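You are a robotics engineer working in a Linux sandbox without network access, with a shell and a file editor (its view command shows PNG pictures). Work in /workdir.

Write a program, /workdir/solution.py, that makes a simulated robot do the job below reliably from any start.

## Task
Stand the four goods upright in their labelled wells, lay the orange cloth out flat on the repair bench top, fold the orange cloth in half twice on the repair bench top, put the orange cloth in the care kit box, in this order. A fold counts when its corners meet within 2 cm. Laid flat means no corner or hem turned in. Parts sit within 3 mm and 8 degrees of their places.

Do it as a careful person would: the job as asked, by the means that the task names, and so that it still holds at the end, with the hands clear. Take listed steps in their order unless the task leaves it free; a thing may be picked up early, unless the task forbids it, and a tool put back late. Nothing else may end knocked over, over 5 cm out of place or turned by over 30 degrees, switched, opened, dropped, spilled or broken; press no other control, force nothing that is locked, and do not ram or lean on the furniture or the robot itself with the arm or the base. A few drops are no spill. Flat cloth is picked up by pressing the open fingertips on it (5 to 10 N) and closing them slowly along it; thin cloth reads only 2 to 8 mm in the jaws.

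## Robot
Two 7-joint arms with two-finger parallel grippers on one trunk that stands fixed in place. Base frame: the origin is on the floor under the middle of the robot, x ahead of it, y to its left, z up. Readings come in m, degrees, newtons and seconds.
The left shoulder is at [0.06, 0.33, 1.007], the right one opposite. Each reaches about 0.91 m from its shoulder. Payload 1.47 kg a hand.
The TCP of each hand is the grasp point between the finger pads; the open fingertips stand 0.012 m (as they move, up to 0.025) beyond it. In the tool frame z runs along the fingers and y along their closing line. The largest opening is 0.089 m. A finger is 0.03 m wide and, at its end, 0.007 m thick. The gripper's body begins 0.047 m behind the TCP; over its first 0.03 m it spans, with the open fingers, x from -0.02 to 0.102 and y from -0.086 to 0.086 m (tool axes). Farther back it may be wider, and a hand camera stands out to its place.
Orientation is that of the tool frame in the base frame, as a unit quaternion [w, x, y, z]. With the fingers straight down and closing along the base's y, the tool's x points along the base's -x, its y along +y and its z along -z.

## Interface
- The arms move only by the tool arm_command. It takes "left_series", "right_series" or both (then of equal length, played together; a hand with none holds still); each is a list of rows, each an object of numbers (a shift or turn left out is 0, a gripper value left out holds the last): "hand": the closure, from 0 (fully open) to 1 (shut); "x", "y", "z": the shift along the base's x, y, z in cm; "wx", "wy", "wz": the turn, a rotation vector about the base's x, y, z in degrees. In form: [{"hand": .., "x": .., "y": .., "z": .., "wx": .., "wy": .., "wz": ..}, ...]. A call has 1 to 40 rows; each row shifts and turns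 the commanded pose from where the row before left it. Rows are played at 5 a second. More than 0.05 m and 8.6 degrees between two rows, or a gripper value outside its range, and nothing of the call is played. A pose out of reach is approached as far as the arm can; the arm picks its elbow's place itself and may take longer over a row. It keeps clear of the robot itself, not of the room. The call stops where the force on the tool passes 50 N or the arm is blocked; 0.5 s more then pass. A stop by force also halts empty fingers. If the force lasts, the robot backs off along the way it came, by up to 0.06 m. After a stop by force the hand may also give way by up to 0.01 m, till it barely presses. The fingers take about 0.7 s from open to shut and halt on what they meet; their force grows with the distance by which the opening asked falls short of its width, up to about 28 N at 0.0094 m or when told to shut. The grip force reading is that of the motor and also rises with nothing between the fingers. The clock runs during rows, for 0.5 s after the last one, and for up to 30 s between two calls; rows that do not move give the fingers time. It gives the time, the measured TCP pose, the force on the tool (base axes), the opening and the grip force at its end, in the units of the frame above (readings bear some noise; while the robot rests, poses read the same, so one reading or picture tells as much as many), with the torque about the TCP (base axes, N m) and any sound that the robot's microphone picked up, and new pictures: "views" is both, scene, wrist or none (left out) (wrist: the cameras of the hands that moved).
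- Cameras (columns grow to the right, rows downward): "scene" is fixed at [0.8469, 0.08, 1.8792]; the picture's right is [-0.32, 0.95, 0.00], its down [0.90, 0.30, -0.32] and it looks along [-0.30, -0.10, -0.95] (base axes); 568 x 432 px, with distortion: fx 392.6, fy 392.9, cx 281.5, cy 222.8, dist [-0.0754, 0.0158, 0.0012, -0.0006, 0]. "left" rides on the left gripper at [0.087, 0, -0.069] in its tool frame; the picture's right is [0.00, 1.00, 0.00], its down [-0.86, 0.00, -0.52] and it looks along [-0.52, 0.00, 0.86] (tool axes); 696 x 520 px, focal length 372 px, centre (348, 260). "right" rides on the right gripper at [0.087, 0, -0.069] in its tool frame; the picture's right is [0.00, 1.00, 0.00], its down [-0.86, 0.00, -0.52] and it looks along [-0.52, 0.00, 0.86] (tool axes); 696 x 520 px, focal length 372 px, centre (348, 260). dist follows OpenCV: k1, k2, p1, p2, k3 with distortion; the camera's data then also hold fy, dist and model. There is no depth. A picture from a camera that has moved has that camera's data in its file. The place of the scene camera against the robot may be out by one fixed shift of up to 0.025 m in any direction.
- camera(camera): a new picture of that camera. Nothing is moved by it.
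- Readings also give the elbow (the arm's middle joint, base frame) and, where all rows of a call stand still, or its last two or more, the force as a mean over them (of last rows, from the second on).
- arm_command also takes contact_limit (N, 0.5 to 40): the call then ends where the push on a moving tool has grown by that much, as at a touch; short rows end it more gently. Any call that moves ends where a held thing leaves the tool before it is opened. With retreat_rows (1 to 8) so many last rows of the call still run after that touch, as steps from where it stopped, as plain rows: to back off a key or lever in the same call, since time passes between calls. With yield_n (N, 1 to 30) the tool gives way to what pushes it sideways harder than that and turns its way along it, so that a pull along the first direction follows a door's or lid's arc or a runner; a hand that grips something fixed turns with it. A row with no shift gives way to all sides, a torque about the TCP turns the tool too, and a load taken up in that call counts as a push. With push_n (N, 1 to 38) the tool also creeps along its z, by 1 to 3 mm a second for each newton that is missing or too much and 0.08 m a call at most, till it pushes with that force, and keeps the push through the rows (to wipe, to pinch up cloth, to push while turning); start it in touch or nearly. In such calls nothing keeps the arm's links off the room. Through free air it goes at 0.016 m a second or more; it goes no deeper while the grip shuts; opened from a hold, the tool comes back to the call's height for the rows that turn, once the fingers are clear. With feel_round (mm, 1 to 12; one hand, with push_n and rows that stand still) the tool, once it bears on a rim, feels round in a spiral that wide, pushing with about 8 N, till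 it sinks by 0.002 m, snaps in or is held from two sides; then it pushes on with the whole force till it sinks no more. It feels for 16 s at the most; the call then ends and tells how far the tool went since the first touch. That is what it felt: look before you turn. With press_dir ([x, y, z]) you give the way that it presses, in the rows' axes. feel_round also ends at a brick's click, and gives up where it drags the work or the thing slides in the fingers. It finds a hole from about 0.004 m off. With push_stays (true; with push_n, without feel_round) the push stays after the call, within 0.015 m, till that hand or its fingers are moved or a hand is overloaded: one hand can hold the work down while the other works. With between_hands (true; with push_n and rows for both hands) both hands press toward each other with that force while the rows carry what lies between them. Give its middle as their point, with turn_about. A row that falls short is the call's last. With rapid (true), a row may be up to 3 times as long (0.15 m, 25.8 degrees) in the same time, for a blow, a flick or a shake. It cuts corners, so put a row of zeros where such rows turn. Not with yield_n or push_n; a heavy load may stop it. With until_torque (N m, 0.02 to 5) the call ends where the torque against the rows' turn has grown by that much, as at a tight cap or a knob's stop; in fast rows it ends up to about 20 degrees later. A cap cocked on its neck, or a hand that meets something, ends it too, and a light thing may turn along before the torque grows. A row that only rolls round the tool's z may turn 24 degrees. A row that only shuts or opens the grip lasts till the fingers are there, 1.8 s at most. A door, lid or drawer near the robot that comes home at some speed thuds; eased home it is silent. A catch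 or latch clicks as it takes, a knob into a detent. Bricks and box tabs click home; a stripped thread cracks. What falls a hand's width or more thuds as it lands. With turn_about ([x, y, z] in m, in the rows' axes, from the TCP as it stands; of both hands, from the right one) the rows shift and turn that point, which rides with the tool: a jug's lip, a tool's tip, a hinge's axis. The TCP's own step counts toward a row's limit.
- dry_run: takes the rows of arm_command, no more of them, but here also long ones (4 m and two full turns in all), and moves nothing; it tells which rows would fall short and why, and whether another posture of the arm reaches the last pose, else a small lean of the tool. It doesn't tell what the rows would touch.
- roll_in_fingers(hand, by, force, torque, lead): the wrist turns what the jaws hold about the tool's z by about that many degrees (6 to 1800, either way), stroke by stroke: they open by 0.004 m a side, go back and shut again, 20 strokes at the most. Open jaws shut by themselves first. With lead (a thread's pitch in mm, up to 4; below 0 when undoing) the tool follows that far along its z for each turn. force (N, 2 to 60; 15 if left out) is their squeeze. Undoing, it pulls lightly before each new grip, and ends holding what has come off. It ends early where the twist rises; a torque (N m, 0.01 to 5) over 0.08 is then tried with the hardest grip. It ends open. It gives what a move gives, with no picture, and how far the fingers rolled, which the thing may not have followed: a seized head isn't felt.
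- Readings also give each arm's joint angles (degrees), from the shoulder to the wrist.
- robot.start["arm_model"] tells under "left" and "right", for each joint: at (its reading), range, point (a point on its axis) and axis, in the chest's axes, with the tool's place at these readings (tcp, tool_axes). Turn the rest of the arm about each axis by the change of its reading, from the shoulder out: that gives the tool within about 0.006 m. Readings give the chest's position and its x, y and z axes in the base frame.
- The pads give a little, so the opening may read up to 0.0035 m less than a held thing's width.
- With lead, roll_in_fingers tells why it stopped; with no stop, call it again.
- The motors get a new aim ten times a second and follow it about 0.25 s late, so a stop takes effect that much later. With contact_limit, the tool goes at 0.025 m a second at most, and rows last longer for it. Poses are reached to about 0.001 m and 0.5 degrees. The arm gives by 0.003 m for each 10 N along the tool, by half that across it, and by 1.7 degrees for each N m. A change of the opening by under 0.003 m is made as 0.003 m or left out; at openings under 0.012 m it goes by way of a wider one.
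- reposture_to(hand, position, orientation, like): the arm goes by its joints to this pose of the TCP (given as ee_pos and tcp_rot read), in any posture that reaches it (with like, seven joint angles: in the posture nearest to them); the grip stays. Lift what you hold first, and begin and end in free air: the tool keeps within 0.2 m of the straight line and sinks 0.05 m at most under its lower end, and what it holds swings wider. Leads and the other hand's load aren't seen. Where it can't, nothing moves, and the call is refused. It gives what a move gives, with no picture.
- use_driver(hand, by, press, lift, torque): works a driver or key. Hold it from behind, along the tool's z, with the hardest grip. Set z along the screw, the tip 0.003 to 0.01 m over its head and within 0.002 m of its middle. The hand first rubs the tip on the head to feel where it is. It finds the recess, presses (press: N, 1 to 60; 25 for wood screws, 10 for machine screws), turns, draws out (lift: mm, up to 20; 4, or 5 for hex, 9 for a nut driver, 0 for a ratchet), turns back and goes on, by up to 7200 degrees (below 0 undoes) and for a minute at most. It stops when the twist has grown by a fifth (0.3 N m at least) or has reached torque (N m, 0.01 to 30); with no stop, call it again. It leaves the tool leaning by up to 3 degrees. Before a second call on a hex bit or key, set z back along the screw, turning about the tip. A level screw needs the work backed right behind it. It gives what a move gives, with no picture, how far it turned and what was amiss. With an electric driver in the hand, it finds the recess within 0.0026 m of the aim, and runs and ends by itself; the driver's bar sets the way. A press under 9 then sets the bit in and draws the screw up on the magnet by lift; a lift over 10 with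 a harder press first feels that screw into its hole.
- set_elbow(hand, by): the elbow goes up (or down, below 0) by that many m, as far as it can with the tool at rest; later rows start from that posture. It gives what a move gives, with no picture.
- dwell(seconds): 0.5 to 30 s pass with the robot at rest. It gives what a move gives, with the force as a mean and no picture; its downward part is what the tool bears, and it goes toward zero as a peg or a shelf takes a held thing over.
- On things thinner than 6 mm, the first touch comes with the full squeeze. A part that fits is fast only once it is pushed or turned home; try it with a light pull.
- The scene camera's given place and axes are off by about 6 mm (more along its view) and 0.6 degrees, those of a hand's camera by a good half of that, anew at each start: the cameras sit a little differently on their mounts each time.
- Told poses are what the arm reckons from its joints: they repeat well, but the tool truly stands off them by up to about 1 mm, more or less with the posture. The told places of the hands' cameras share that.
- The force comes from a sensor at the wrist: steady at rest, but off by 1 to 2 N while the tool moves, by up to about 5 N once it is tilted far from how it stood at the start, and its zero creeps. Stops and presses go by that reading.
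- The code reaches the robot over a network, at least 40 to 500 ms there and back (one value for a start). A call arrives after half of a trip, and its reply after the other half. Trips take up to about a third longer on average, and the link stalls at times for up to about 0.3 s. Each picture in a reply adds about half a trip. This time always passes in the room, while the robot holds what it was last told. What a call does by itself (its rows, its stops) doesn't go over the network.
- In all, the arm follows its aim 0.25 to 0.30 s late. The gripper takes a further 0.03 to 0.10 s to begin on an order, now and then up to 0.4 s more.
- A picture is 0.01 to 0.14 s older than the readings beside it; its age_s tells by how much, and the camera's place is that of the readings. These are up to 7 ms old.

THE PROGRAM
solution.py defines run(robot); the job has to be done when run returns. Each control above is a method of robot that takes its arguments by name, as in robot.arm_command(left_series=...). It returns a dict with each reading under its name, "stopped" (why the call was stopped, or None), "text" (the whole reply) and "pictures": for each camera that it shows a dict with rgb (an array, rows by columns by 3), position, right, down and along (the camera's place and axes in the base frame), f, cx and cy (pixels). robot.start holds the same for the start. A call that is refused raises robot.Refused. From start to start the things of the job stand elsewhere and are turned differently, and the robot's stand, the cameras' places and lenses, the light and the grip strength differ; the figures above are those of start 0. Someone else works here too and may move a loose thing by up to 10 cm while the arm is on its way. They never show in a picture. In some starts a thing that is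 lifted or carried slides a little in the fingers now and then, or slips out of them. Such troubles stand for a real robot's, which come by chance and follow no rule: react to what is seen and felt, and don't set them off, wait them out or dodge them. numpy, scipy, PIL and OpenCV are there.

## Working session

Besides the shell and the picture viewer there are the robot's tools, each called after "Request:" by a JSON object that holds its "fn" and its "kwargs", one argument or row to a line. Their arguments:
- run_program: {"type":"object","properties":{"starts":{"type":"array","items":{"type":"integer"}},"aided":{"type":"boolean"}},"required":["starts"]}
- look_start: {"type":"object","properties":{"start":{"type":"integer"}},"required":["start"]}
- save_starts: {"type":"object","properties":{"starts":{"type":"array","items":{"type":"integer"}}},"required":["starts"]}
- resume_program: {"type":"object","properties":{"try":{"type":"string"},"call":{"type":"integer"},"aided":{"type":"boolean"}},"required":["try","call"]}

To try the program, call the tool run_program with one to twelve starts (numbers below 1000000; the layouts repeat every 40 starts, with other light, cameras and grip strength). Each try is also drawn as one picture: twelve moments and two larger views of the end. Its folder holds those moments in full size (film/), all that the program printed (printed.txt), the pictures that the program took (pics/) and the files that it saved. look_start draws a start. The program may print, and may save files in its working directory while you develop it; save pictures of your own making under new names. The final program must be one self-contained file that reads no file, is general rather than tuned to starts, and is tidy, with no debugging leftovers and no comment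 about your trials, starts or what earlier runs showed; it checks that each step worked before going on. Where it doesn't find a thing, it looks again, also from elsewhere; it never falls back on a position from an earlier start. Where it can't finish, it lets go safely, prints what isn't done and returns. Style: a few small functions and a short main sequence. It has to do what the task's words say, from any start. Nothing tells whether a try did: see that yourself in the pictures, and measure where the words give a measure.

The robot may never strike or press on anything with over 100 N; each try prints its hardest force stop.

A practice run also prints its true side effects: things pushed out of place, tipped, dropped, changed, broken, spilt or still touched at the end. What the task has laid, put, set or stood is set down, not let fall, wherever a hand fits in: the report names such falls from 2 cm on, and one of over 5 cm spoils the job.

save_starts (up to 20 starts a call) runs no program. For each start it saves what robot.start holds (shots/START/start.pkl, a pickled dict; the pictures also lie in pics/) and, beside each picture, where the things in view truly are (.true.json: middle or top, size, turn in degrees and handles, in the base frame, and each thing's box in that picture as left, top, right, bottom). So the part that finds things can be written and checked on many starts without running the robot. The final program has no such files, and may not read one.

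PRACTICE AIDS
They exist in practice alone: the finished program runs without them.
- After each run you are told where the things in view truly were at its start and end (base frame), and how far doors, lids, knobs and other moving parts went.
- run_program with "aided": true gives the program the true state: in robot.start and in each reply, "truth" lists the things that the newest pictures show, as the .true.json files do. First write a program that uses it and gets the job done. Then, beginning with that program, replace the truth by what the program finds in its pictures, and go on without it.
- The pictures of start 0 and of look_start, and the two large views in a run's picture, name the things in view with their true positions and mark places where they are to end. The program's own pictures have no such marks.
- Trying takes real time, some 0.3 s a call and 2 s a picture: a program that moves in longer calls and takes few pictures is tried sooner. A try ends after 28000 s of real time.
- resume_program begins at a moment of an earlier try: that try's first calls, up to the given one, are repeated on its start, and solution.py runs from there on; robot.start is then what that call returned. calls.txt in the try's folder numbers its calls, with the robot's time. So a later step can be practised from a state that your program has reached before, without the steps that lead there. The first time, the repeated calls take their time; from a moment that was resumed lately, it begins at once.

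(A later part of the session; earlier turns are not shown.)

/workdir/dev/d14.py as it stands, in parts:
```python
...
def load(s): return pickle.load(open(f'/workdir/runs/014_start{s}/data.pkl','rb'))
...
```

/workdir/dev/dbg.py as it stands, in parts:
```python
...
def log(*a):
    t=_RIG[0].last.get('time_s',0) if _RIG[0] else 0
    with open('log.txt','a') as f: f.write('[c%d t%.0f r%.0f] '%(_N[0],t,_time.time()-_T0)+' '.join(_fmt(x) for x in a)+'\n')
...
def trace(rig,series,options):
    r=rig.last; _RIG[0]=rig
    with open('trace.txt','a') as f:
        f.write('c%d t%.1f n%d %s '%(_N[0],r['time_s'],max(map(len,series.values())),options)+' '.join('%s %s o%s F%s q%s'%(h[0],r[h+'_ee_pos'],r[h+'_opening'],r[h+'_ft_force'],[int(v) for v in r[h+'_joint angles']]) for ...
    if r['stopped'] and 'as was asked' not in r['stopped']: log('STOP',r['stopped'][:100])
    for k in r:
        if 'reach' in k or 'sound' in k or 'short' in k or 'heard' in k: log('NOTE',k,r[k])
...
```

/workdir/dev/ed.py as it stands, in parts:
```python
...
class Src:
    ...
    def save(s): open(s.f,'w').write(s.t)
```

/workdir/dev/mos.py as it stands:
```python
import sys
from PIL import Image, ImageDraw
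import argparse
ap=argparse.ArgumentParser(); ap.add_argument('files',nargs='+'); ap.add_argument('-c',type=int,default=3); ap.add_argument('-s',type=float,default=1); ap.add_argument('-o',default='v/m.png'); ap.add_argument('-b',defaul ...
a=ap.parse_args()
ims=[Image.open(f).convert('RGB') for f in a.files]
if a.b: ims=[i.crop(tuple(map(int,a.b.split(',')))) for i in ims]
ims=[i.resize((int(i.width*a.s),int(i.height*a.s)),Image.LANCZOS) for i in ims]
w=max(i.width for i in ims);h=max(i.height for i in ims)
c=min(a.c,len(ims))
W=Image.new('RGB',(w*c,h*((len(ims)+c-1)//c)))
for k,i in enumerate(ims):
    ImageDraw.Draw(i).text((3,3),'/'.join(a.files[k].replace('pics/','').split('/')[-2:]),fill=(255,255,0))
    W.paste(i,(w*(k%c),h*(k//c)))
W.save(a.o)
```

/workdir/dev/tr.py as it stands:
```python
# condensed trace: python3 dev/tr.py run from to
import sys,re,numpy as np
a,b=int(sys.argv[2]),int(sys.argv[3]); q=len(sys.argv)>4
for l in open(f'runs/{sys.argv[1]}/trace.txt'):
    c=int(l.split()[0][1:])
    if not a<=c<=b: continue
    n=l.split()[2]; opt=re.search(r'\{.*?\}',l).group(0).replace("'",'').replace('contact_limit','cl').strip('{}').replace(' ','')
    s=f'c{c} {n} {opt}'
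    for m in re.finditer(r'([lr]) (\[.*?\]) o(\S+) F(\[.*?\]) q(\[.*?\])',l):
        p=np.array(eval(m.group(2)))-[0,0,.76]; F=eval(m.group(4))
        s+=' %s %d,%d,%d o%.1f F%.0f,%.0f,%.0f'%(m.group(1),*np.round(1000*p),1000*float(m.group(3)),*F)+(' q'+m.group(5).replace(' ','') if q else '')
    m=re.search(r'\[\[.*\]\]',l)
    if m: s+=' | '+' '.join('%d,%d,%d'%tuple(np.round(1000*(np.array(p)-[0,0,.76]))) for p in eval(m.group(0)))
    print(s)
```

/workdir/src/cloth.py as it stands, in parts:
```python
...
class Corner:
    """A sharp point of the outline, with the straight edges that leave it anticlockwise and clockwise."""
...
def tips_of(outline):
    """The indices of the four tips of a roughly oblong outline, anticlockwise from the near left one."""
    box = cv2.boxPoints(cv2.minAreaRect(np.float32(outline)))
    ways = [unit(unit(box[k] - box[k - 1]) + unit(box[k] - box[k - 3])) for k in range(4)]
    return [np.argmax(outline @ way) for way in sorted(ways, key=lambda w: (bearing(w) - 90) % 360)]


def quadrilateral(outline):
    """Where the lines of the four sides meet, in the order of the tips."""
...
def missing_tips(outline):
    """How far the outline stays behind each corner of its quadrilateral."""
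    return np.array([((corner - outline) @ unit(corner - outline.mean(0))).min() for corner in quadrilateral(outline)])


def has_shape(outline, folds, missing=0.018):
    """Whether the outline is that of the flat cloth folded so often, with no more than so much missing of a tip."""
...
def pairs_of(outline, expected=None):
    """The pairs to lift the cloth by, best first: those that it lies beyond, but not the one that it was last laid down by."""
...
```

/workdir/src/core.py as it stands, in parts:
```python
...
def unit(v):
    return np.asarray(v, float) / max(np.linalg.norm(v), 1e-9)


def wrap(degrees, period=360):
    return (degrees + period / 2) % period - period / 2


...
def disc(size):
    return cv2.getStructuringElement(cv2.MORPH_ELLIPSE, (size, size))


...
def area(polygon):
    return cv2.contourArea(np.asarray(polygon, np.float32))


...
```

```bash
cd /workdir && cat > dev/e16.py <<'E'
# perception bias of flat cloth and apparent bench edge
import pickle,sys,glob,numpy as np,cv2
sys.path.insert(0,'/workdir'); import solution as S
for d in sorted(sum([glob.glob(f'runs/{a}*') for a in sys.argv[1:]],[])):
    out=[]
    for f in sorted(glob.glob(d+'/o_*.pkl')):
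        p=pickle.load(open(f,'rb')); t=p['truth']
        C=np.array(t['own_corners'])
        if t['lies_open']<.96 or C[:,0].min()<.47: continue
        o=p['outline']; T=o[S.tips_of(o)]
        e=np.median([T[np.linalg.norm(T-c[:2],axis=1).argmin()]-c[:2] for c in C],0)
        rgb=cv2.imdecode(p['rgb'],1).astype(np.float32)
        g=np.log1p(cv2.GaussianBlur(rgb[...,0],(0,0),1))[:,200:500]
        step=np.median(g[62:92]-g[58:88],1); k=step.argmax()
        out.append('%s(%.0f,%.0f|%d %.2f)'%('L' if p['low'][1]+.35>1e-6 else 'R',*(1000*e),k+60-75,step[k]))
    print(d[6:8],d.split('start')[1],*out[:3])
E
python3 dev/e16.py 039 040; sed -n 1,173p src/see.py
```

```text
39 24 R(-1,3|-4 0.66) R(-1,-2|-5 0.66) R(-0,-0|-4 0.66)
39 26 R(-2,0|-6 0.74) R(-3,0|-6 0.72)
39 27 R(2,2|-2 0.60)
39 28 L(-2,1|-7 0.81) L(-3,-2|-7 0.79) L(-3,-2|-7 0.81)
39 32 R(4,-1|-2 0.72) R(2,-1|-2 0.72) R(3,-4|-2 0.73)
39 33 R(-2,0|-6 0.81) R(-3,-1|-5 0.86)
39 34 L(-1,1|-6 0.65) L(-3,1|-6 0.64)
39 35 R(-2,0|14 0.51) R(-1,1|1 0.56)
39 36 R(1,3|8 0.59)
39 37 R(2,1|-3 0.69)
39 38 R(-0,2|14 0.62)
39 39 R(-1,1|-6 0.61) R(-3,-1|-6 0.59)
40 73 R(-5,4|-8 0.68) R(-4,3|-8 0.70)
40 74 L(1,-0|-3 0.67) L(1,-0|-4 0.68)
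40 75 R(-3,2|-6 0.69)
40 76
40 77 R(-2,4|-5 0.73)
40 78
40 79 R(1,-0|9 0.81) R(1,-0|-3 0.61)
40 80 R(1,3|-2 0.69)
40 81 R(3,1|-2 0.82) R(2,-0|-2 0.76)
40 82 R(1,-0|5 0.81) R(-0,-2|-3 0.54)
40 83 R(1,-0|14 0.81) R(-2,-0|-5 0.67) R(-1,-2|14 0.90)
40 84 R(-0,-1|-3 0.88) R(3,0|-2 0.92)
# ---------------------------------------------------------------- seeing the box

BOX = np.array([0.139, 0.102])   # half its length and width
RIM = 0.026                     # height of its walls and of the foam with the wells
FLOOR = 0.004


def in_box(box, local):
    """From the axes of a box at (x, y, yaw) to the base's."""
    return box[:2] + np.asarray(local) @ turn(UP * box[2])[:2, :2].T


def box_edges():
    """Points on the light and on the dark side of the edges round the foam, in the box's axes."""
    edges = [((0.139, -0.09), (0.139, 0.09), (-1, 0)), ((0.136, -0.09), (0.136, 0.09), (1, 0)),
             ((0.0793, -0.09), (0.0793, 0.09), (-1, 0)),
             ((0.083, 0.102), (0.13, 0.102), (0, -1)), ((0.083, -0.102), (0.13, -0.102), (0, 1)),
             ((0.083, 0.099), (0.13, 0.099), (0, 1)), ((0.083, -0.099), (0.13, -0.099), (0, -1))]
    return np.array([[np.linspace(a, b, 24) + side * np.array(way) for a, b, way in edges] for side in (0.001, -0.001)])


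def rough_box(pic):
    plan = Plan(pic, (0.3, -0.2), (1.0, 0.8), RIM, 0.003)
    light = np.minimum(plan.rgb.min(2), 170).astype(np.float32)
    grid = np.stack(np.meshgrid(*[0.003 * np.arange(-62, 63)] * 2, indexing='ij'), -1)
    guesses = []
    for yaw in range(-60, 61, 2):
        x, y = np.moveaxis(grid @ turn(UP * yaw)[:2, :2], -1, 0)
        inside = np.minimum(BOX[0] - abs(x), BOX[1] - abs(y))
        pattern = np.float32((inside > 0) & ((x < 0.079) | (inside < 0.005)))
        match = cv2.matchTemplate(light, pattern - cv2.GaussianBlur(pattern, (0, 0), 3), cv2.TM_CCORR)
        _, value, _, corner = cv2.minMaxLoc(match)
        guesses.append((value, *plan.place(np.add(corner, 62)), yaw))
    return np.array(max(guesses)[1:])


def find_box(pic, guess):
    """The box's (x, y, yaw) if it is within a few mm of the guess, else None."""
    points, grey = box_edges(), cv2.GaussianBlur(pic['rgb'].min(2).astype(np.float32), (0, 0), 1)

    def contrast(box):
        uv = project(pic, np.insert(in_box(box, points), 2, BENCH_Z + RIM, -1))
        light, dark = map_coordinates(grey, [uv[..., 1], uv[..., 0]], order=1, cval=np.nan)
        return np.nan_to_num(light - dark)
    shifts = np.arange(-0.0075, 0.008, 0.0015)
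    box = max((guess + d for d in product(shifts, shifts, range(-3, 4))), key=lambda b: contrast(b).mean())
    box = climb(lambda b: contrast(b).mean(), box, np.array([[0.001, 0, 0], [0, 0.001, 0], [0, -0.001, 0.5]]), 3)[1]
    sharp = (contrast(box) > 15).mean(1)
    log('box', box, np.round(sharp, 1))  #D
    return box if min(sharp[:3]) > 0.25 and max(sharp[5:]) > 0.4 else None


def calibrate(rig, hand, pic):
    """Works out how the camera sits on its mount from a picture of the fingertips against a light ground."""
    position, axes = rig.pose(hand)
    tips = position + [axes @ (0.0137, side * (rig.opening(hand) / 2 + 0.0045), fingertip(rig.opening(hand))) for side in (-1, 1)]
    seen = []
    for u, v in project(pic, tips).astype(int) - 32:
        grey = cv2.resize(pic['rgb'][v:v + 64, u:u + 64].mean(2), None, fx=4, fy=4)
        dark = outlines((grey < np.percentile(grey, [3, 70]).mean()).astype(np.uint8))[0]
        top = dark[:, 1].min()
        seen.append([u - 0.375 + dark[dark[:, 1] == top + 12, 0].mean() / 4, v - 0.3 + top / 4])
    error = least_squares(lambda e: (project(remounted(pic, e), tips) - seen).ravel(), np.zeros(4), x_scale=[1, 1, 1, 500]).x
    log('mount', hand, error)  #D
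    if np.abs(error * [1, 1, 1, 0.01]).max() < 0.025:
        rig.mount[hand] = rig.mount[hand] + error


# ---------------------------------------------------------------- seeing the goods

class Good:
    """A stack of bands (top, half thickness, half width, in its colour or not) along its own z, foot at 0."""

    def __init__(self, name, colour, bands, grip, well):
        self.name, self.colour, self.grip, self.well = name, colour, grip, np.array([0.1, well])
        self.length, self.round = bands[-1][0], bands[0][1] == bands[0][2]
        self.half = np.array(next(b[1:3] for b in bands if b[0] > grip))
        self.coloured = [b[3] for b in bands]
        ring = np.clip(heading(np.arange(0, 360, 22.5)).T * (1 if self.round else 1.5), -1, 1)
        self.rings = np.array([np.concatenate([np.insert(ring * b[1:3], 2, z, 1) for z in (low, b[0])])
                               for low, b in zip([0] + [b[0] for b in bands], bands)])
        self.pose = None    # foot and axes, as last seen

    def middle(self):
        return self.pose[0] + self.pose[1][:, 2] * self.length / 2

    def surface(self):
        return self.pose[0] + np.linspace(*np.split(self.rings[:, ::2], 2, 1), 6).reshape(-1, 3) @ self.pose[1].T


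def the_goods():
    return [Good('spray', 'blue', [(0.016, 0.014, 0.014, 0), (0.056, 0.014, 0.014, 1), (0.065, 0.014, 0.014, 0),
                                   (0.08, 0.009, 0.009, 0), (0.096, 0.0085, 0.0085, 1)], 0.05, 0.0775),
            Good('tube', 'green', [(0.026, 0.011, 0.011, 1), (0.062, 0.011, 0.011, 0), (0.082, 0.0115, 0.0115, 1)], 0.056, 0.0339),
            Good('brush', 'red', [(0.064, 0.0063, 0.0063, 1), (0.098, 0.007, 0.007, 0)], 0.05, -0.0038),
            Good('squeegee', 'yellow', [(0.058, 0.0025, 0.026, 1), (0.072, 0.0035, 0.0265, 0)], 0.052, -0.0617)]


def likeness(good, views, pose, hidden):
    """How well the good's coloured bands, less its `hidden` foot, cover that colour in the pictures, from 0 to 1."""
    points, common, either = pose[0] + np.maximum(good.rings, (-1, -1, hidden)) @ pose[1].T, 0, 1
    for pic, mask in views:
        drawn, uv = np.zeros_like(mask), (16 * project(pic, points)).astype(np.int32)
        level = (pic['position'] - pose[0]) @ pose[1][:, 2]
        for k in np.argsort(-abs(good.rings[..., 2].mean(1) - level)):
            cv2.fillConvexPoly(drawn, cv2.convexHull(uv[k]), 255 * good.coloured[k], cv2.LINE_AA, 4)
        common, either = common + cv2.sumElems(cv2.min(drawn, mask))[0], either + cv2.sumElems(cv2.max(drawn, mask))[0]
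    return common / either


def cut_out(pic, mask, point):
    size = int(0.085 * pic['f'] / max((point - pic['position']) @ pic['along'], 0.1))
    u, v = np.maximum(project(pic, point).astype(int) - size, 0)
    return dict(pic, cx=pic['cx'] - u, cy=pic['cy'] - v), mask[v:v + 2 * size, u:u + 2 * size].copy()


def fit_good(good, views, seed):
    """The best (likeness, pose) near the point `seed`: standing, sunk in a socket, lying or, failing those, aslant."""
    sight = np.mean([unit(seed - pic['position']) for pic, _ in views], 0)
    steps = np.diag([0.008, 0.008, 0, 16, 10, 10, 0])    # middle, yaw, pitch, roll, hidden length
    steps[2, :3] = 0.008 * sight

    def pose(p):
        axes = turn(UP * p[3]) @ turn([p[5], 0, 0]) @ turn([0, p[4], 0])
        return p[:3] - axes[:, 2] * good.length / 2, axes

    def search(start, free, halvings):
        return climb(lambda p: likeness(good, views, pose(p), p[6]) - 3 * abs(p[2] - start[2]), start, steps[free], halvings)

    def best(fits):
        return sorted(fits, key=lambda fit: -fit[0])[:3]
    starts = []
    for yaw, pitch, hidden in [*product([0] if good.round else [0, 60, -60], [0], [0, 0.02]), *product(range(0, 360, 60), [90], [0])]:
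        height = BENCH_Z + (good.half[0] if pitch else good.length / 2 + hidden / 4)
        starts.append(np.r_[seed + sight * (height - seed[2]) / sight[2], yaw, pitch, 0, hidden])
    fits = best(search(p, [0, 1, 2, 3], 4) for _, p in best(search(p, [0, 1, 3], 1) for p in starts))
    fits = best(fits + [search(fits[0][1] + (0, 0, 0, 180, 0, 0, 0), [0, 1, 2, 3], 4)])
    if fits[0][0] < 0.75:
        fits += [(value - 0.15, p) for value, p in (search(p, range(6), 3) for _, p in fits)]
    value, p = best(fits)[0]
    return value, pose(p)


def right_way_round(good, pics, pose):
    """A lying good of one colour looks alike both ways round; its top is where more is seen beyond that colour."""
    end = good.rings[0, -1, 2]
    beyond = np.array(list(product([0], good.half[1] * np.linspace(-0.6, 0.6, 9), np.linspace(end + 0.003, good.length + 0.006, 20))))

    def contrast(candidate):
        points = candidate[0] + beyond.reshape(9, 20, 3) @ candidate[1].T
        return sum(map_coordinates(pic['rgb'][..., 2], project(pic, points).T[::-1], order=1).mean(1).std() for pic in pics)
    if len(good.rings) > 2 or pose[1][2, 2] > 0.7:
        return pose
    return max(pose, (pose[0] + end * pose[1][:, 2], pose[1] * [1, -1, -1]), key=contrast)


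def find_good(good, pics):
    """The good's pose from pictures taken from different sides, or None."""
    masks = [255 * cv2.morphologyEx(colour_mask(p['rgb'], good.colour), cv2.MORPH_CLOSE, disc(5)) for p in pics]
    heights, layers = (0.01, 0.025, 0.04, 0.055, 0.07), []
    for height in heights:
        plans = [Plan(p, (0.44, -0.7), (0.87, 0.7), height, 0.003) for p in pics]
        shared = np.min([plan.redraw(m) for plan, m in zip(plans, masks)], 0) / 255.0
        layers.append(cv2.GaussianBlur(shared, (0, 0), 3) - cv2.GaussianBlur(shared, (0, 0), 15))
    strength, fits = np.max(layers, 0), [(0.5, None)]
    while strength.max() > 0.1 and len(fits) < 4 and fits[-1][0] < 0.65:
        _, _, _, peak = cv2.minMaxLoc(strength)
        seed = above(plans[0].place(peak), heights[np.argmax([layer[peak[::-1]] for layer in layers])])
        fits.append(fit_good(good, [cut_out(p, m, seed) for p, m in zip(pics, masks)], seed))
        cv2.circle(strength, peak, 18, 0, -1)
    good.score = max([f[0] for f in fits[1:]], default=0)  #D
    pose = max(fits, key=lambda f: f[0])[1]
    return pose and right_way_round(good, pics, pose)
```

```bash
cd /workdir && python3 dev/mos.py $(ls runs/040_start75/o_*.png | sed -n 4,13p) $(ls runs/040_start76/o_*.png | sed -n 3,17p) -c 5 -s 0.65; python3 dev/tr.py 040_start75 210 221 | cut -c1-120 | tail -9
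```

```text
c213 n2 cl:8 l 595,-13,29 o29.5 F0,-1,2 r 586,-162,29 o29.5 F0,-0,1 | 787,-147,15 510,-179,1 561,-43,13 641,85,23
c214 n8 push_n:5 l 524,-1,28 o30.1 F2,-1,5 r 532,-148,28 o30.1 F1,0,3 | 739,-123,14 466,-175,1 496,-34,14 573,100,19
c215 n4  l 522,0,80 o29.5 F0,-0,0 r 532,-148,83 o29.5 F0,0,-0 | 737,-121,14 461,-177,0 493,-35,14 570,101,19
c216 n16  l 600,286,325 o29.5 F0,-0,-0 r 600,-374,324 o29.5 F-0,0,-0 | 737,-121,14 461,-177,0 493,-35,14 570,101,19
c217 n23  l 451,10,2 o79.7 F1,-0,0 r 450,-158,1 o80.3 F-0,0,-0 | 737,-121,14 461,-177,0 492,-34,14 570,101,19
c218 n10  l 493,10,41 o79.7 F0,-0,-0 r 494,-158,41 o80.3 F-0,0,-0 | 737,-121,14 465,-173,14 495,-38,15 570,101,19
c219 n8  l 456,12,25 o1.5 F0,-0,1 r 456,-162,26 o1.5 F0,0,1 | 737,-121,15 466,-175,12 487,-39,15 570,101,19
c220 n7  l 486,18,64 o1.5 F0,-1,-0 r 487,-166,64 o1.5 F-0,0,-0 | 737,-121,15 490,-175,45 493,-40,27 571,101,19
c221 n12  l 565,5,254 o1.5 F0,-0,-0 r 566,-153,251 o1.5 F0,0,-1 | 669,-164,15 566,-168,235 573,-38,193 591,99,1
```

View /workdir/v/m.png

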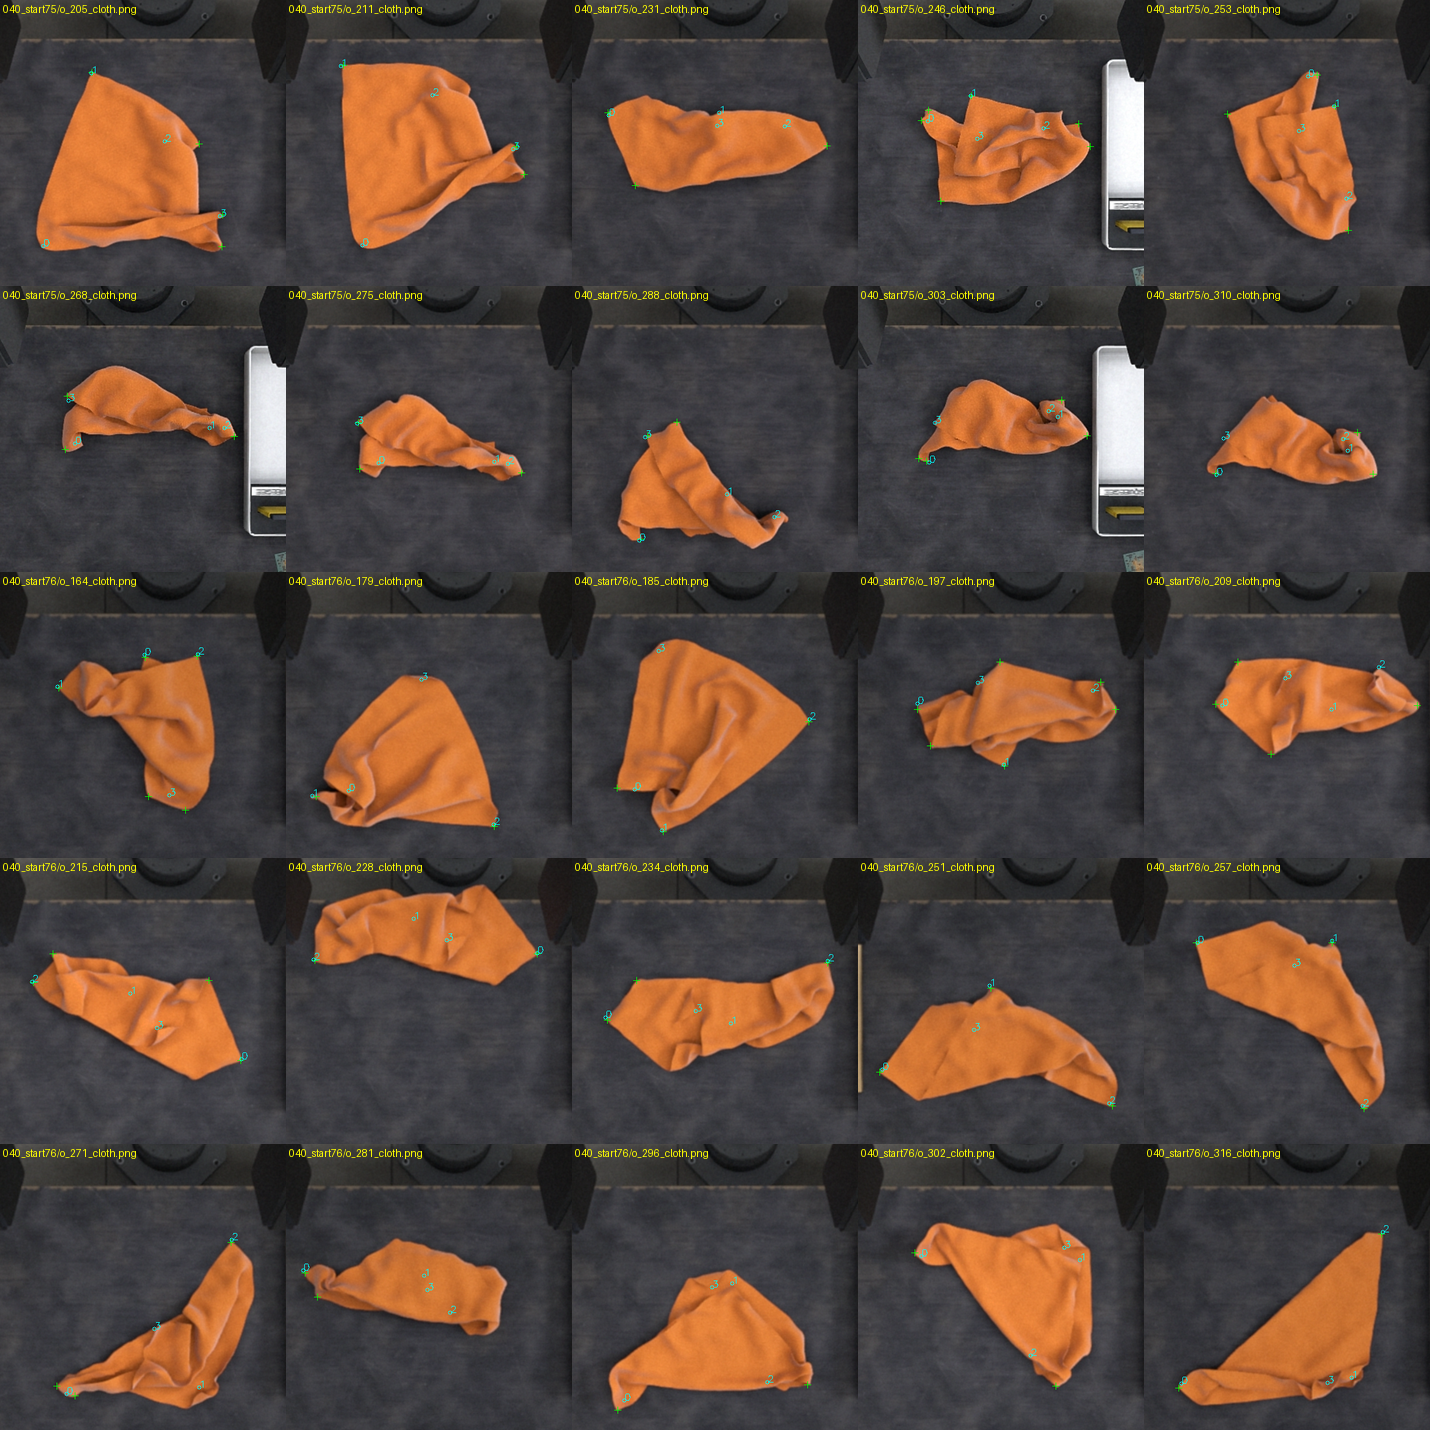

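```bash
cd /workdir && cat > dev/e17.py <<'E'
# how often is the best pair a true hem?
import pickle,sys,glob,numpy as np,cv2
sys.path.insert(0,'/workdir'); import solution as S
D=[]
for f in sorted(sum([glob.glob(f'runs/{a}_*/o_*.pkl') for a in ('031','035','036','037','039','040')],[])):
    p=pickle.load(open(f,'rb')); t=p['truth']
    if not t: continue
    C=np.array(t['own_corners'])[:,:2]; o=p['outline']; a=S.area(o)/S.SIDE**2
    if a>.85 or np.sort(np.linalg.norm(C[:,None]-C,axis=2),1)[:,1].max()<.03 or o[:,0].min()<.47: continue
    D.append((f,o,C,a))
def good(p,C):
    d=np.linalg.norm(p.points[:,None]-C,axis=2)
    return any(max(d[0,i],d[1,(i+s)%4])<.045 for i in range(4) for s in (1,-1))
def ev(tag):
    R=[]
    for f,o,C,a in D:
        ps=S.pairs_of(o); R.append((a,bool(ps) and good(ps[0],C),any(good(p,C) for p in ps),bool(ps) and ps[0].is_hem,not ps))
    R=np.array(R,float); s=tag
    for lo,hi in((0,.33),(.33,.5),(.5,.85)):
        r=R[(R[:,0]>lo)&(R[:,0]<=hi)]; s+=' | n%d top %d any %d hem %d/%d none %d'%(len(r),r[:,1].sum(),r[:,2].sum(),(r[:,1]*r[:,3]).sum(),r[:,3].sum(),r[:,4].sum())
    print(s); return R
def bend(outline,n):
    ahead, behind = np.roll(outline, -n, 0) - outline, outline - np.roll(outline, n, 0)
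    return S.wrap(np.degrees(np.arctan2(ahead[:, 1], ahead[:, 0]) - np.arctan2(behind[:, 1], behind[:, 0])))
if __name__=='__main__':
  ev('now')
  for n,th in((25,45),(25,55),(35,55)):
    def corners_of(outline):
        b=bend(outline,10); peak = np.max([np.roll(b, k) for k in range(-12, 13)], 0)
        return [S.Corner(outline, i) for i in np.flatnonzero((b >= peak) & ((b > min(30, b.max() - 1))|(bend(outline,n)>th)))]
    S.corners_of=corners_of; ev('%d,%d'%(n,th))
  for th in(24,20):
    def corners_of(outline):
        b=bend(outline,10); peak = np.max([np.roll(b, k) for k in range(-12, 13)], 0)
        return [S.Corner(outline, i) for i in np.flatnonzero((b >= peak) & ((b > min(th, b.max() - 1))))]
    S.corners_of=corners_of; ev('%d'%(th))
E
time python3 dev/e17.py
```

```text
now | n116 top 25 any 101 hem 0/0 none 2 | n96 top 58 any 84 hem 18/30 none 0 | n102 top 92 any 99 hem 80/89 none 0
25,45 | n116 top 23 any 101 hem 0/0 none 2 | n96 top 58 any 84 hem 18/30 none 0 | n102 top 94 any 101 hem 81/88 none 0
25,55 | n116 top 24 any 101 hem 0/0 none 2 | n96 top 58 any 84 hem 18/30 none 0 | n102 top 92 any 99 hem 80/89 none 0
35,55 | n116 top 24 any 101 hem 0/0 none 2 | n96 top 58 any 84 hem 18/30 none 0 | n102 top 93 any 101 hem 80/87 none 0
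24 | n116 top 23 any 102 hem 0/0 none 2 | n96 top 57 any 84 hem 21/34 none 0 | n102 top 92 any 101 hem 79/87 none 0
20 | n116 top 23 any 104 hem 0/0 none 2 | n96 top 55 any 87 hem 20/35 none 0 | n102 top 92 any 101 hem 80/88 none 0
real	0m30.938s
user	0m27.246s
sys	0m0.214s
```

```bash
cd /workdir && cat > dev/e18.py <<'E'
# per corner: pinch history, then displacement of the true tip from the fitted corner in each flat picture
import pickle,sys,glob,re,numpy as np,cv2
sys.path.insert(0,'/workdir'); import solution as S
P3=lambda s:np.array([[int(v) for v in p.split(',')] for p in s.split()])
for d in sorted(sum([glob.glob(f'runs/{a}*') for a in sys.argv[1:]],[])):
    hist=[[] for _ in range(4)]; last=None
    for m in re.finditer(r'\[c(\d+) .*?\] (cloth true|landed|pinched|MOVE fold) ?((?:\S+,\S+ ){4})?(.*)',open(d+'/log.txt').read()):
        if m[2]=='MOVE fold': break
        C=P3(m[3])
        if m[2]=='pinched':
            tips=P3(m[4].split('tips')[1].split(' o ')[0]); o=m[4].split(' o ')[1].split()
            for j in range(4):
                D=np.linalg.norm(tips-C[j],axis=1)
                if D.min()<45: hist[j].append('P%d'%(D.min()))
        if m[2]=='cloth true' and last=='landed':
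            p=pickle.load(open(d+'/o_%03d.pkl'%int(m[1]),'rb'))
            if p['truth']['lies_open']>.94:
                q=1000*S.quadrilateral(p['outline']); q=q.mean(0)+(q-q.mean(0))*.985
                E=np.array([q[np.linalg.norm(q-c[:2],axis=1).argmin()]-c[:2] for c in C]); E-=np.median(E,0)
                for j in range(4): hist[j].append('%d%s'%(np.hypot(np.linalg.norm(E[j]),C[j,2]-1),'nf'[int(C[j,0]>620)]))
        last=m[2]
    print(d[6:8],d.split('start')[1],*['| '+' '.join(h) for h in hist])
E
python3 dev/e18.py 037 039 040
```

```text
37 19 | P23 P35 5f | P27 P1 7f | P7 2n | P10 P37 P28 25n
37 24 | P2 P35 P4 8n | P30 P25 6f | P9 P5 P40 18f | P8 P15 P12 10n
37 25 | P4 4n | P25 P2 12f | P31 6f | P10 P15 P18 6n
37 26 | P2 P2 P27 P13 P10 | P13 P7 P14 P9 P12 | P1 P5 P9 P15 | P22 P39 P1 P10 P27 P8
37 27 | P7 P11 P7 P13 P11 | P5 P11 P12 P12 P12 P13 | P7 P6 P5 P2 | P13 P14 P12 P14 P14
37 28 | P7 P8 P23 P16 P18 | P8 P7 P3 P6 | P12 | P22 P35 P37
37 29 | P44 P15 | P28 P4 P17 P8 P18 | P19 P4 P3 P9 | P12 P37 P14 P14 P18 P15
37 30 | P1 4n | P6 P32 1n | P36 3f | P26 6f
37 31 | P2 1n P10 2n | P2 8n P3 10n | 1f 1f | P2 10f 12f
39 24 | P1 2n | P30 11f | P44 2f | P12 P6 7n
39 26 | P27 P8 P2 P27 4f | P30 P34 5f | 4n | P23 P27 P6 5n
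39 27 | P9 2n | P17 P22 20f | P29 1f | P3 P26 P18 13n
39 28 | P1 5n | P40 P1 1n | P20 P5 9f | P3 P13 2f
39 32 | P3 2n P24 18f | P3 12n P35 11n | 1f 6n | P11 12f 5f
39 33 | P3 1n | P20 8n | 5f | P8 3f
39 34 | P25 5n 3f | P20 15f 6n | 3f 3n | P23 P25 P16 5n 3f
39 35 | 6n 8f | P36 P25 16n 1f | 0f 6n | P32 P8 3f 12n
39 36 | 3f | P31 5f | P4 1n | P9 P25 3n
39 37 | 13f | P37 2n | 6n | P43 2f
39 38 | 2f | P8 3n | P43 4n | P29 4f
39 39 | P3 P31 P9 3n | P26 P18 P26 3f | P22 3f | P22 P29 P2 5n
40 73 | P1 2n 5f | P42 5n 5f | P29 4f 4n | P7 6f 1n
40 74 | 2f 4n | P41 1n 4f | 7n 1f | P27 5f 4n
40 75 | P1 P30 P4 P7 9n | P25 P24 P36 P20 P1 4n | P5 P38 P14 P5 14f | P20 P36 P33 P35 0f
40 76 | P10 P30 P38 P36 | P31 P1 P16 | P4 P21 P37 | P6 P37
40 77 | P31 2n | P20 P15 23n | 2f | P3 11f
40 78 |  |  |  | 
40 79 | 6f 5n | P29 1f 2n | 3n 3f | P22 4n 3f
40 80 | 6n | P12 2n | P26 6f | P7 7f
40 81 | 6f 1n | P33 P28 12f 4n | P19 P43 P22 6n 3f | 0n 4f
40 82 | P1 6f 6n | P16 7f 3n | P32 2n 2f | P15 P24 1n 3f
40 83 | 5f 5n 2f 3n | P18 28f 28n 6f 9n | 2n 2f 6n 6f | P25 4n 10f 1n 8f
40 84 | P7 1n 7f | P13 6f 10n | 0f 3n | P42 P14 1n 17f
```

```bash
cd /workdir && cat > dev/e19.py <<'E'
import pickle,sys,glob,re,numpy as np,cv2
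sys.path.insert(0,'/workdir'); import solution as S
R=[]
for f in sorted(sum([glob.glob(f'runs/{a}_*/o_*.pkl') for a in sys.argv[1:]],[])):
    p=pickle.load(open(f,'rb')); t=p['truth']
    C=1000*(np.array(t['own_corners'])-(0,0,.76)); o=p['outline']
    if t['lies_open']<.94 or C[:,0].min()<468: continue
    q0=S.quadrilateral(o); q=1000*q0; q=q.mean(0)+(q-q.mean(0))*.985
    idx=[np.linalg.norm(C[:,:2]-c,axis=1).argmin() for c in q]
    E=q-C[idx,:2]; E-=np.median(E,0); m=1000*S.missing_tips(o)
    rgb=cv2.imdecode(p['rgb'],1)
    for j in range(4):
        r,c=((q0[j]+.018*S.unit(q0.mean(0)-q0[j])-p['low'])*1000).astype(int)
        R.append((np.hypot(np.linalg.norm(E[j]),C[idx[j],2]-1),m[j],j,rgb[max(r-28,0):r+28,c-28:c+28,::-1]))
a=np.array([r[:3] for r in R])
for lo,hi in((0,6),(6,9),(9,12),(12,15),(15,20),(20,99)):
    s=a[(a[:,0]>=lo)&(a[:,0]<hi)]; print(lo,hi,len(s),np.round(np.percentile(s[:,1],[0,25,50,75,90,100])) if len(s)>12 else np.sort(np.round(s[:,1])))
T=[]
for r in sorted(R,key=lambda r:-max(r[0],r[1]*1.3))[:48]:
    im=cv2.resize(r[3],(150,150),interpolation=cv2.INTER_CUBIC); cv2.putText(im,'%d m%d'%r[:2],(40,80),0,.6,(255,255,255),2); T.append(im)
cv2.imwrite('v/m.png',np.vstack([np.hstack(T[k:k+8]) for k in range(0,48,8)]))
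E
python3 dev/e19.py 035 036 037 039 040
```

```text
0 6 242 [-4.  1.  4.  7.  9. 14.]
6 9 69 [-4. -1.  3.  7. 11. 15.]
9 12 41 [-3.  3.  5.  8. 11. 19.]
12 15 32 [-6.  3.  7. 11. 13. 16.]
15 20 32 [-8.  7. 10. 13. 17. 19.]
20 99 52 [ 1. 16. 23. 29. 32. 46.]
```

View /workdir/v/m.png

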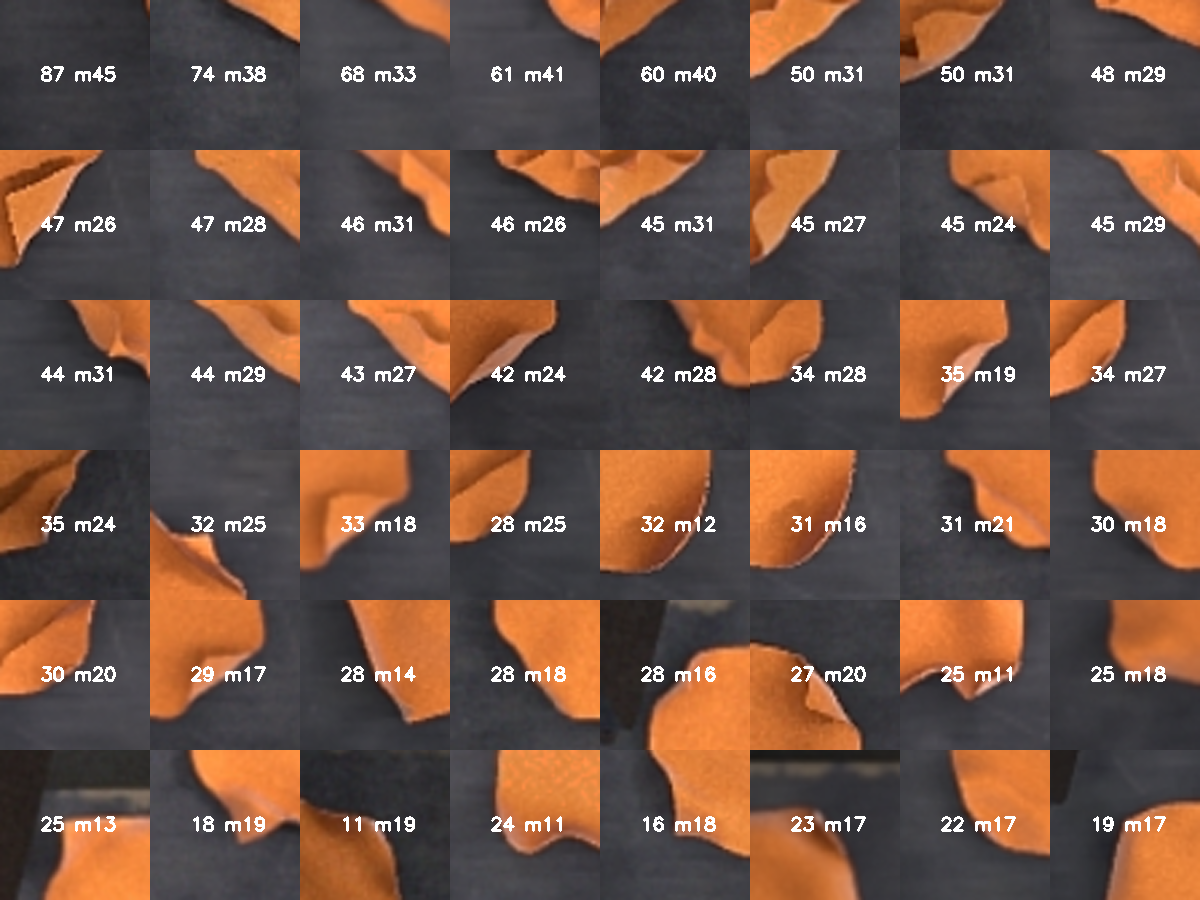

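```bash
cd /workdir && cat > dev/e19.py <<'E'
import pickle,sys,glob,re,numpy as np,cv2
sys.path.insert(0,'/workdir'); import solution as S
R=[]
def feats(o,rgb,low,j):
    i=S.tips_of(o)[j]; r=np.roll(o,-i,0); out=[]
    # local line fit
    L=[]
    for seg in (r[30:80],r[-80:-30]):
        dx,dy,x,y=cv2.fitLine(np.float32(1000*seg),cv2.DIST_L2,0,.01,.001).ravel(); L.append(np.cross((x/1000,y/1000,1),(dx,dy,0)))
    c=np.cross(*L); c=c[:2]/c[2]; out.append(1000*((c-o)@S.unit(c-o.mean(0))).min())
    # angle at tip, crookedness
    for n in (15,25):
        out.append(np.degrees(np.arccos(S.unit(r[n]-r[0])@S.unit(r[-n]-r[0]))))
    cr=0
    for seg in (r[3:55],r[-55:-3]):
        u=S.unit(seg[-1]-seg[0]); cr=max(cr,np.abs((seg-seg[0])@[-u[1],u[0]]).max())
    out.append(1000*cr)
    m=np.zeros(rgb.shape[:2],np.uint8); cv2.fillPoly(m,[np.int32(1000*(o-low))[:,::-1]],1); m=cv2.erode(m,S.disc(7))
    k=np.zeros_like(m); cv2.circle(k,tuple(map(int,1000*(r[0]-low)[::-1])),30,1,-1)
    g=np.log1p(cv2.GaussianBlur(np.float32(rgb[...,1]),(0,0),1))[(m&k)>0]
    out.append(100*np.ptp(np.percentile(g,[3,97])))
    return out
for f in sorted(sum([glob.glob(f'runs/{a}_*/o_*.pkl') for a in sys.argv[1:]],[])):
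    p=pickle.load(open(f,'rb')); t=p['truth']
    C=1000*(np.array(t['own_corners'])-(0,0,.76)); o=p['outline']
    if t['lies_open']<.94 or C[:,0].min()<468: continue
    q0=S.quadrilateral(o); q=1000*q0; q=q.mean(0)+(q-q.mean(0))*.985
    idx=[np.linalg.norm(C[:,:2]-c,axis=1).argmin() for c in q]
    E=q-C[idx,:2]; E-=np.median(E,0); m=1000*S.missing_tips(o)
    rgb=cv2.imdecode(p['rgb'],1)
    if not S.has_shape(o,0,1): continue
    for j in range(4):
        if m[j]>17: continue
        r,c=((q0[j]+.022*S.unit(q0.mean(0)-q0[j])-p['low'])*1000).astype(int)
        R.append(([np.hypot(np.linalg.norm(E[j]),C[idx[j],2]-1),C[idx[j],2],m[j]]+feats(o,rgb,p['low'],j),rgb[max(r-35,0):r+35,c-35:c+35,::-1]))
a=np.array([r[0] for r in R]); np.save('v/a.npy',a)
for lo,hi in((0,7),(7,11),(11,15),(15,99)):
    s=a[(a[:,0]>=lo)&(a[:,0]<hi)]; print(lo,hi,len(s),*[np.round(np.percentile(s[:,k],[5,25,50,75,95])).astype(int) for k in range(2,8)])
T=[]
for r in sorted(R,key=lambda r:-r[0][0])[:48]:
    im=cv2.resize(r[1],(150,150),interpolation=cv2.INTER_CUBIC); cv2.putText(im,'%d z%d m%d'%tuple(r[0][:3]),(2,14),0,.5,(255,255,255),1); cv2.putText(im,'%d %d %d %d %d'%tuple(r[0][3:]),(2,144),0,.5,(255,255,255),1); T.append(im)
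cv2.imwrite('v/m.png',np.vstack([np.hstack(T[k:k+8]) for k in range(0,48,8)]))
E
cd v && ln -sfn ../runs runs; cd ..; python3 dev/e19.py 035 036 037 039 040; rm -f log.txt
```

```text
0 7 274 [-2  1  3  7 10] [0 2 3 6 8] [ 94  99 106 116 127] [ 91  95 100 110 117] [1 1 2 3 4] [ 5  6  9 14 23]
7 11 50 [-2  2  6  9 14] [ 1  3  4  6 13] [ 95 105 114 120 141] [ 91  99 109 116 128] [1 2 2 4 7] [ 7 11 16 22 33]
11 15 46 [-3  3  5 10 14] [-4 -1  6  9 11] [ 91  95 110 127 142] [ 85  92 107 119 129] [1 2 3 5 7] [10 15 21 30 37]
15 99 40 [ 4  7 11 14 16] [-2  5  8 12 14] [ 98 122 133 142 151] [100 112 119 129 137] [2 3 5 6 8] [ 9 17 23 45 63]
```

View /workdir/v/m.png

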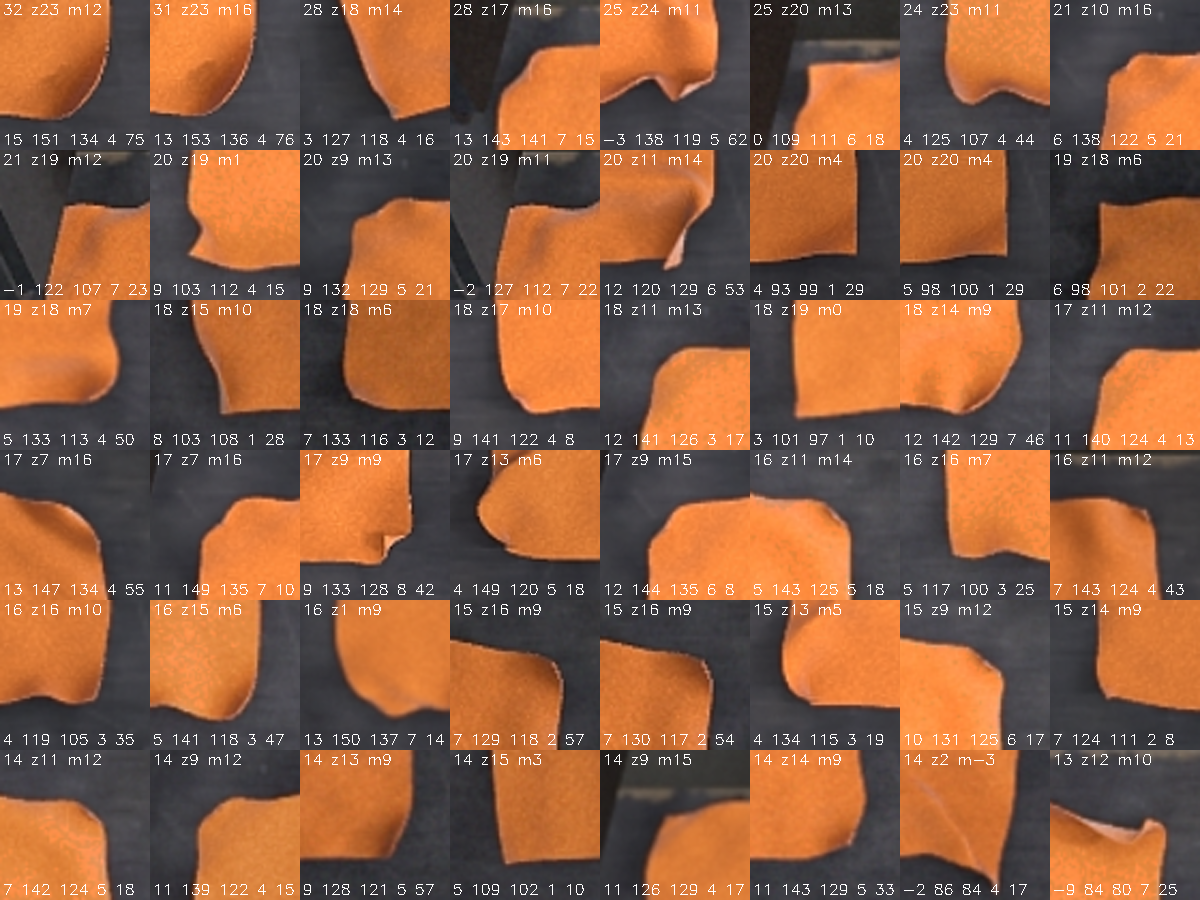

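```bash
cd /workdir && python3 - <<'E'
import numpy as np,glob,re
a=np.load('v/a.npy')
inpl=np.sqrt(np.maximum(a[:,0]**2-(a[:,1]-1)**2,0))
for name,s in (('ang+2m',a[:,4]+2*a[:,2]),('ang+m+4cr',a[:,4]+a[:,2]+4*a[:,6]),('ang',a[:,4]),('m',a[:,2])):
    for q in (90,95,98):
        th=np.percentile(s[a[:,0]<9],q); print(name,q,round(th),'miss',(s[inpl>10]<th).sum(),'of',(inpl>10).sum(),(s[a[:,0]>15]<th).sum(),'of',(a[:,0]>15).sum(),end=' | ')
    print()
for d in sorted(glob.glob('runs/039_*')+glob.glob('runs/040_*')):
    L=open(d+'/log.txt').read().split('\n'); T={int(l.split()[0][1:]):l for l in open(d+'/trace.txt')}
    mv=None;out=[];op=0
    for l in L:
        if 'MOVE' in l: mv=l.split()[-1]
        if 'cloth true' in l: op=float(l.split('open ')[1][:4])
        if '] flat ' in l and mv=='turn_over' and op>.8:
            c=int(l.split()[0][2:]); C=np.array(eval(T[c-2][T[c-2].rindex('[['):])); n=C[np.argsort(C[:,0])[:2]]; n=n[np.argsort(-n[:,1])]
            o=l.split(' o ')[1].split()
            out.append(','.join('%d%s'%(1000*np.hypot(.475-p[0],min(p[2]-.76,0))*np.sign(.475-p[0]),'!'*(float(x)<.001)) for p,x in zip(n,o)))
    print(d[6:8],d[-2:],*out,end=' ; ')
E
```

```text
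ang+2m 90 143 miss 7 of 40 10 of 40 | ang+2m 95 151 miss 10 of 40 18 of 40 | ang+2m 98 157 miss 13 of 40 22 of 40 | 
ang+m+4cr 90 147 miss 5 of 40 9 of 40 | ang+m+4cr 95 154 miss 7 of 40 13 of 40 | ang+m+4cr 98 163 miss 11 of 40 18 of 40 | 
ang 90 125 miss 9 of 40 12 of 40 | ang 95 131 miss 13 of 40 16 of 40 | ang 98 138 miss 19 of 40 23 of 40 | 
m 90 10 miss 7 of 40 13 of 40 | m 95 11 miss 13 of 40 20 of 40 | m 98 13 miss 20 of 40 25 of 40 | 
39 24 20,13 ; 39 26 17,21 -17,6 10,13 ; 39 27 ; 39 28 9,15 ; 39 32 19,16 21,11 ; 39 33 7,11 ; 39 34 8!,14 12,30! 18,32 11,18 ; 39 35 15,9 ; 39 36 11,20 ; 39 37 ; 39 38 ; 39 39 21,16 ; 40 73 6,22 9!,14 12,17 ; 40 74 21,16 ; 40 75 15,7! 25,12 ; 40 76 ; 40 77 5!,14 6!,15 7!,19 7!,26 6!,29 6!,31 ; 40 78 ; 40 79 19,16 ; 40 80 13,25 ; 40 81 21,14 ; 40 82 19,15 ; 40 83 11,20 23,3 15,13 ; 40 84 21,17 7,12 ; 
```

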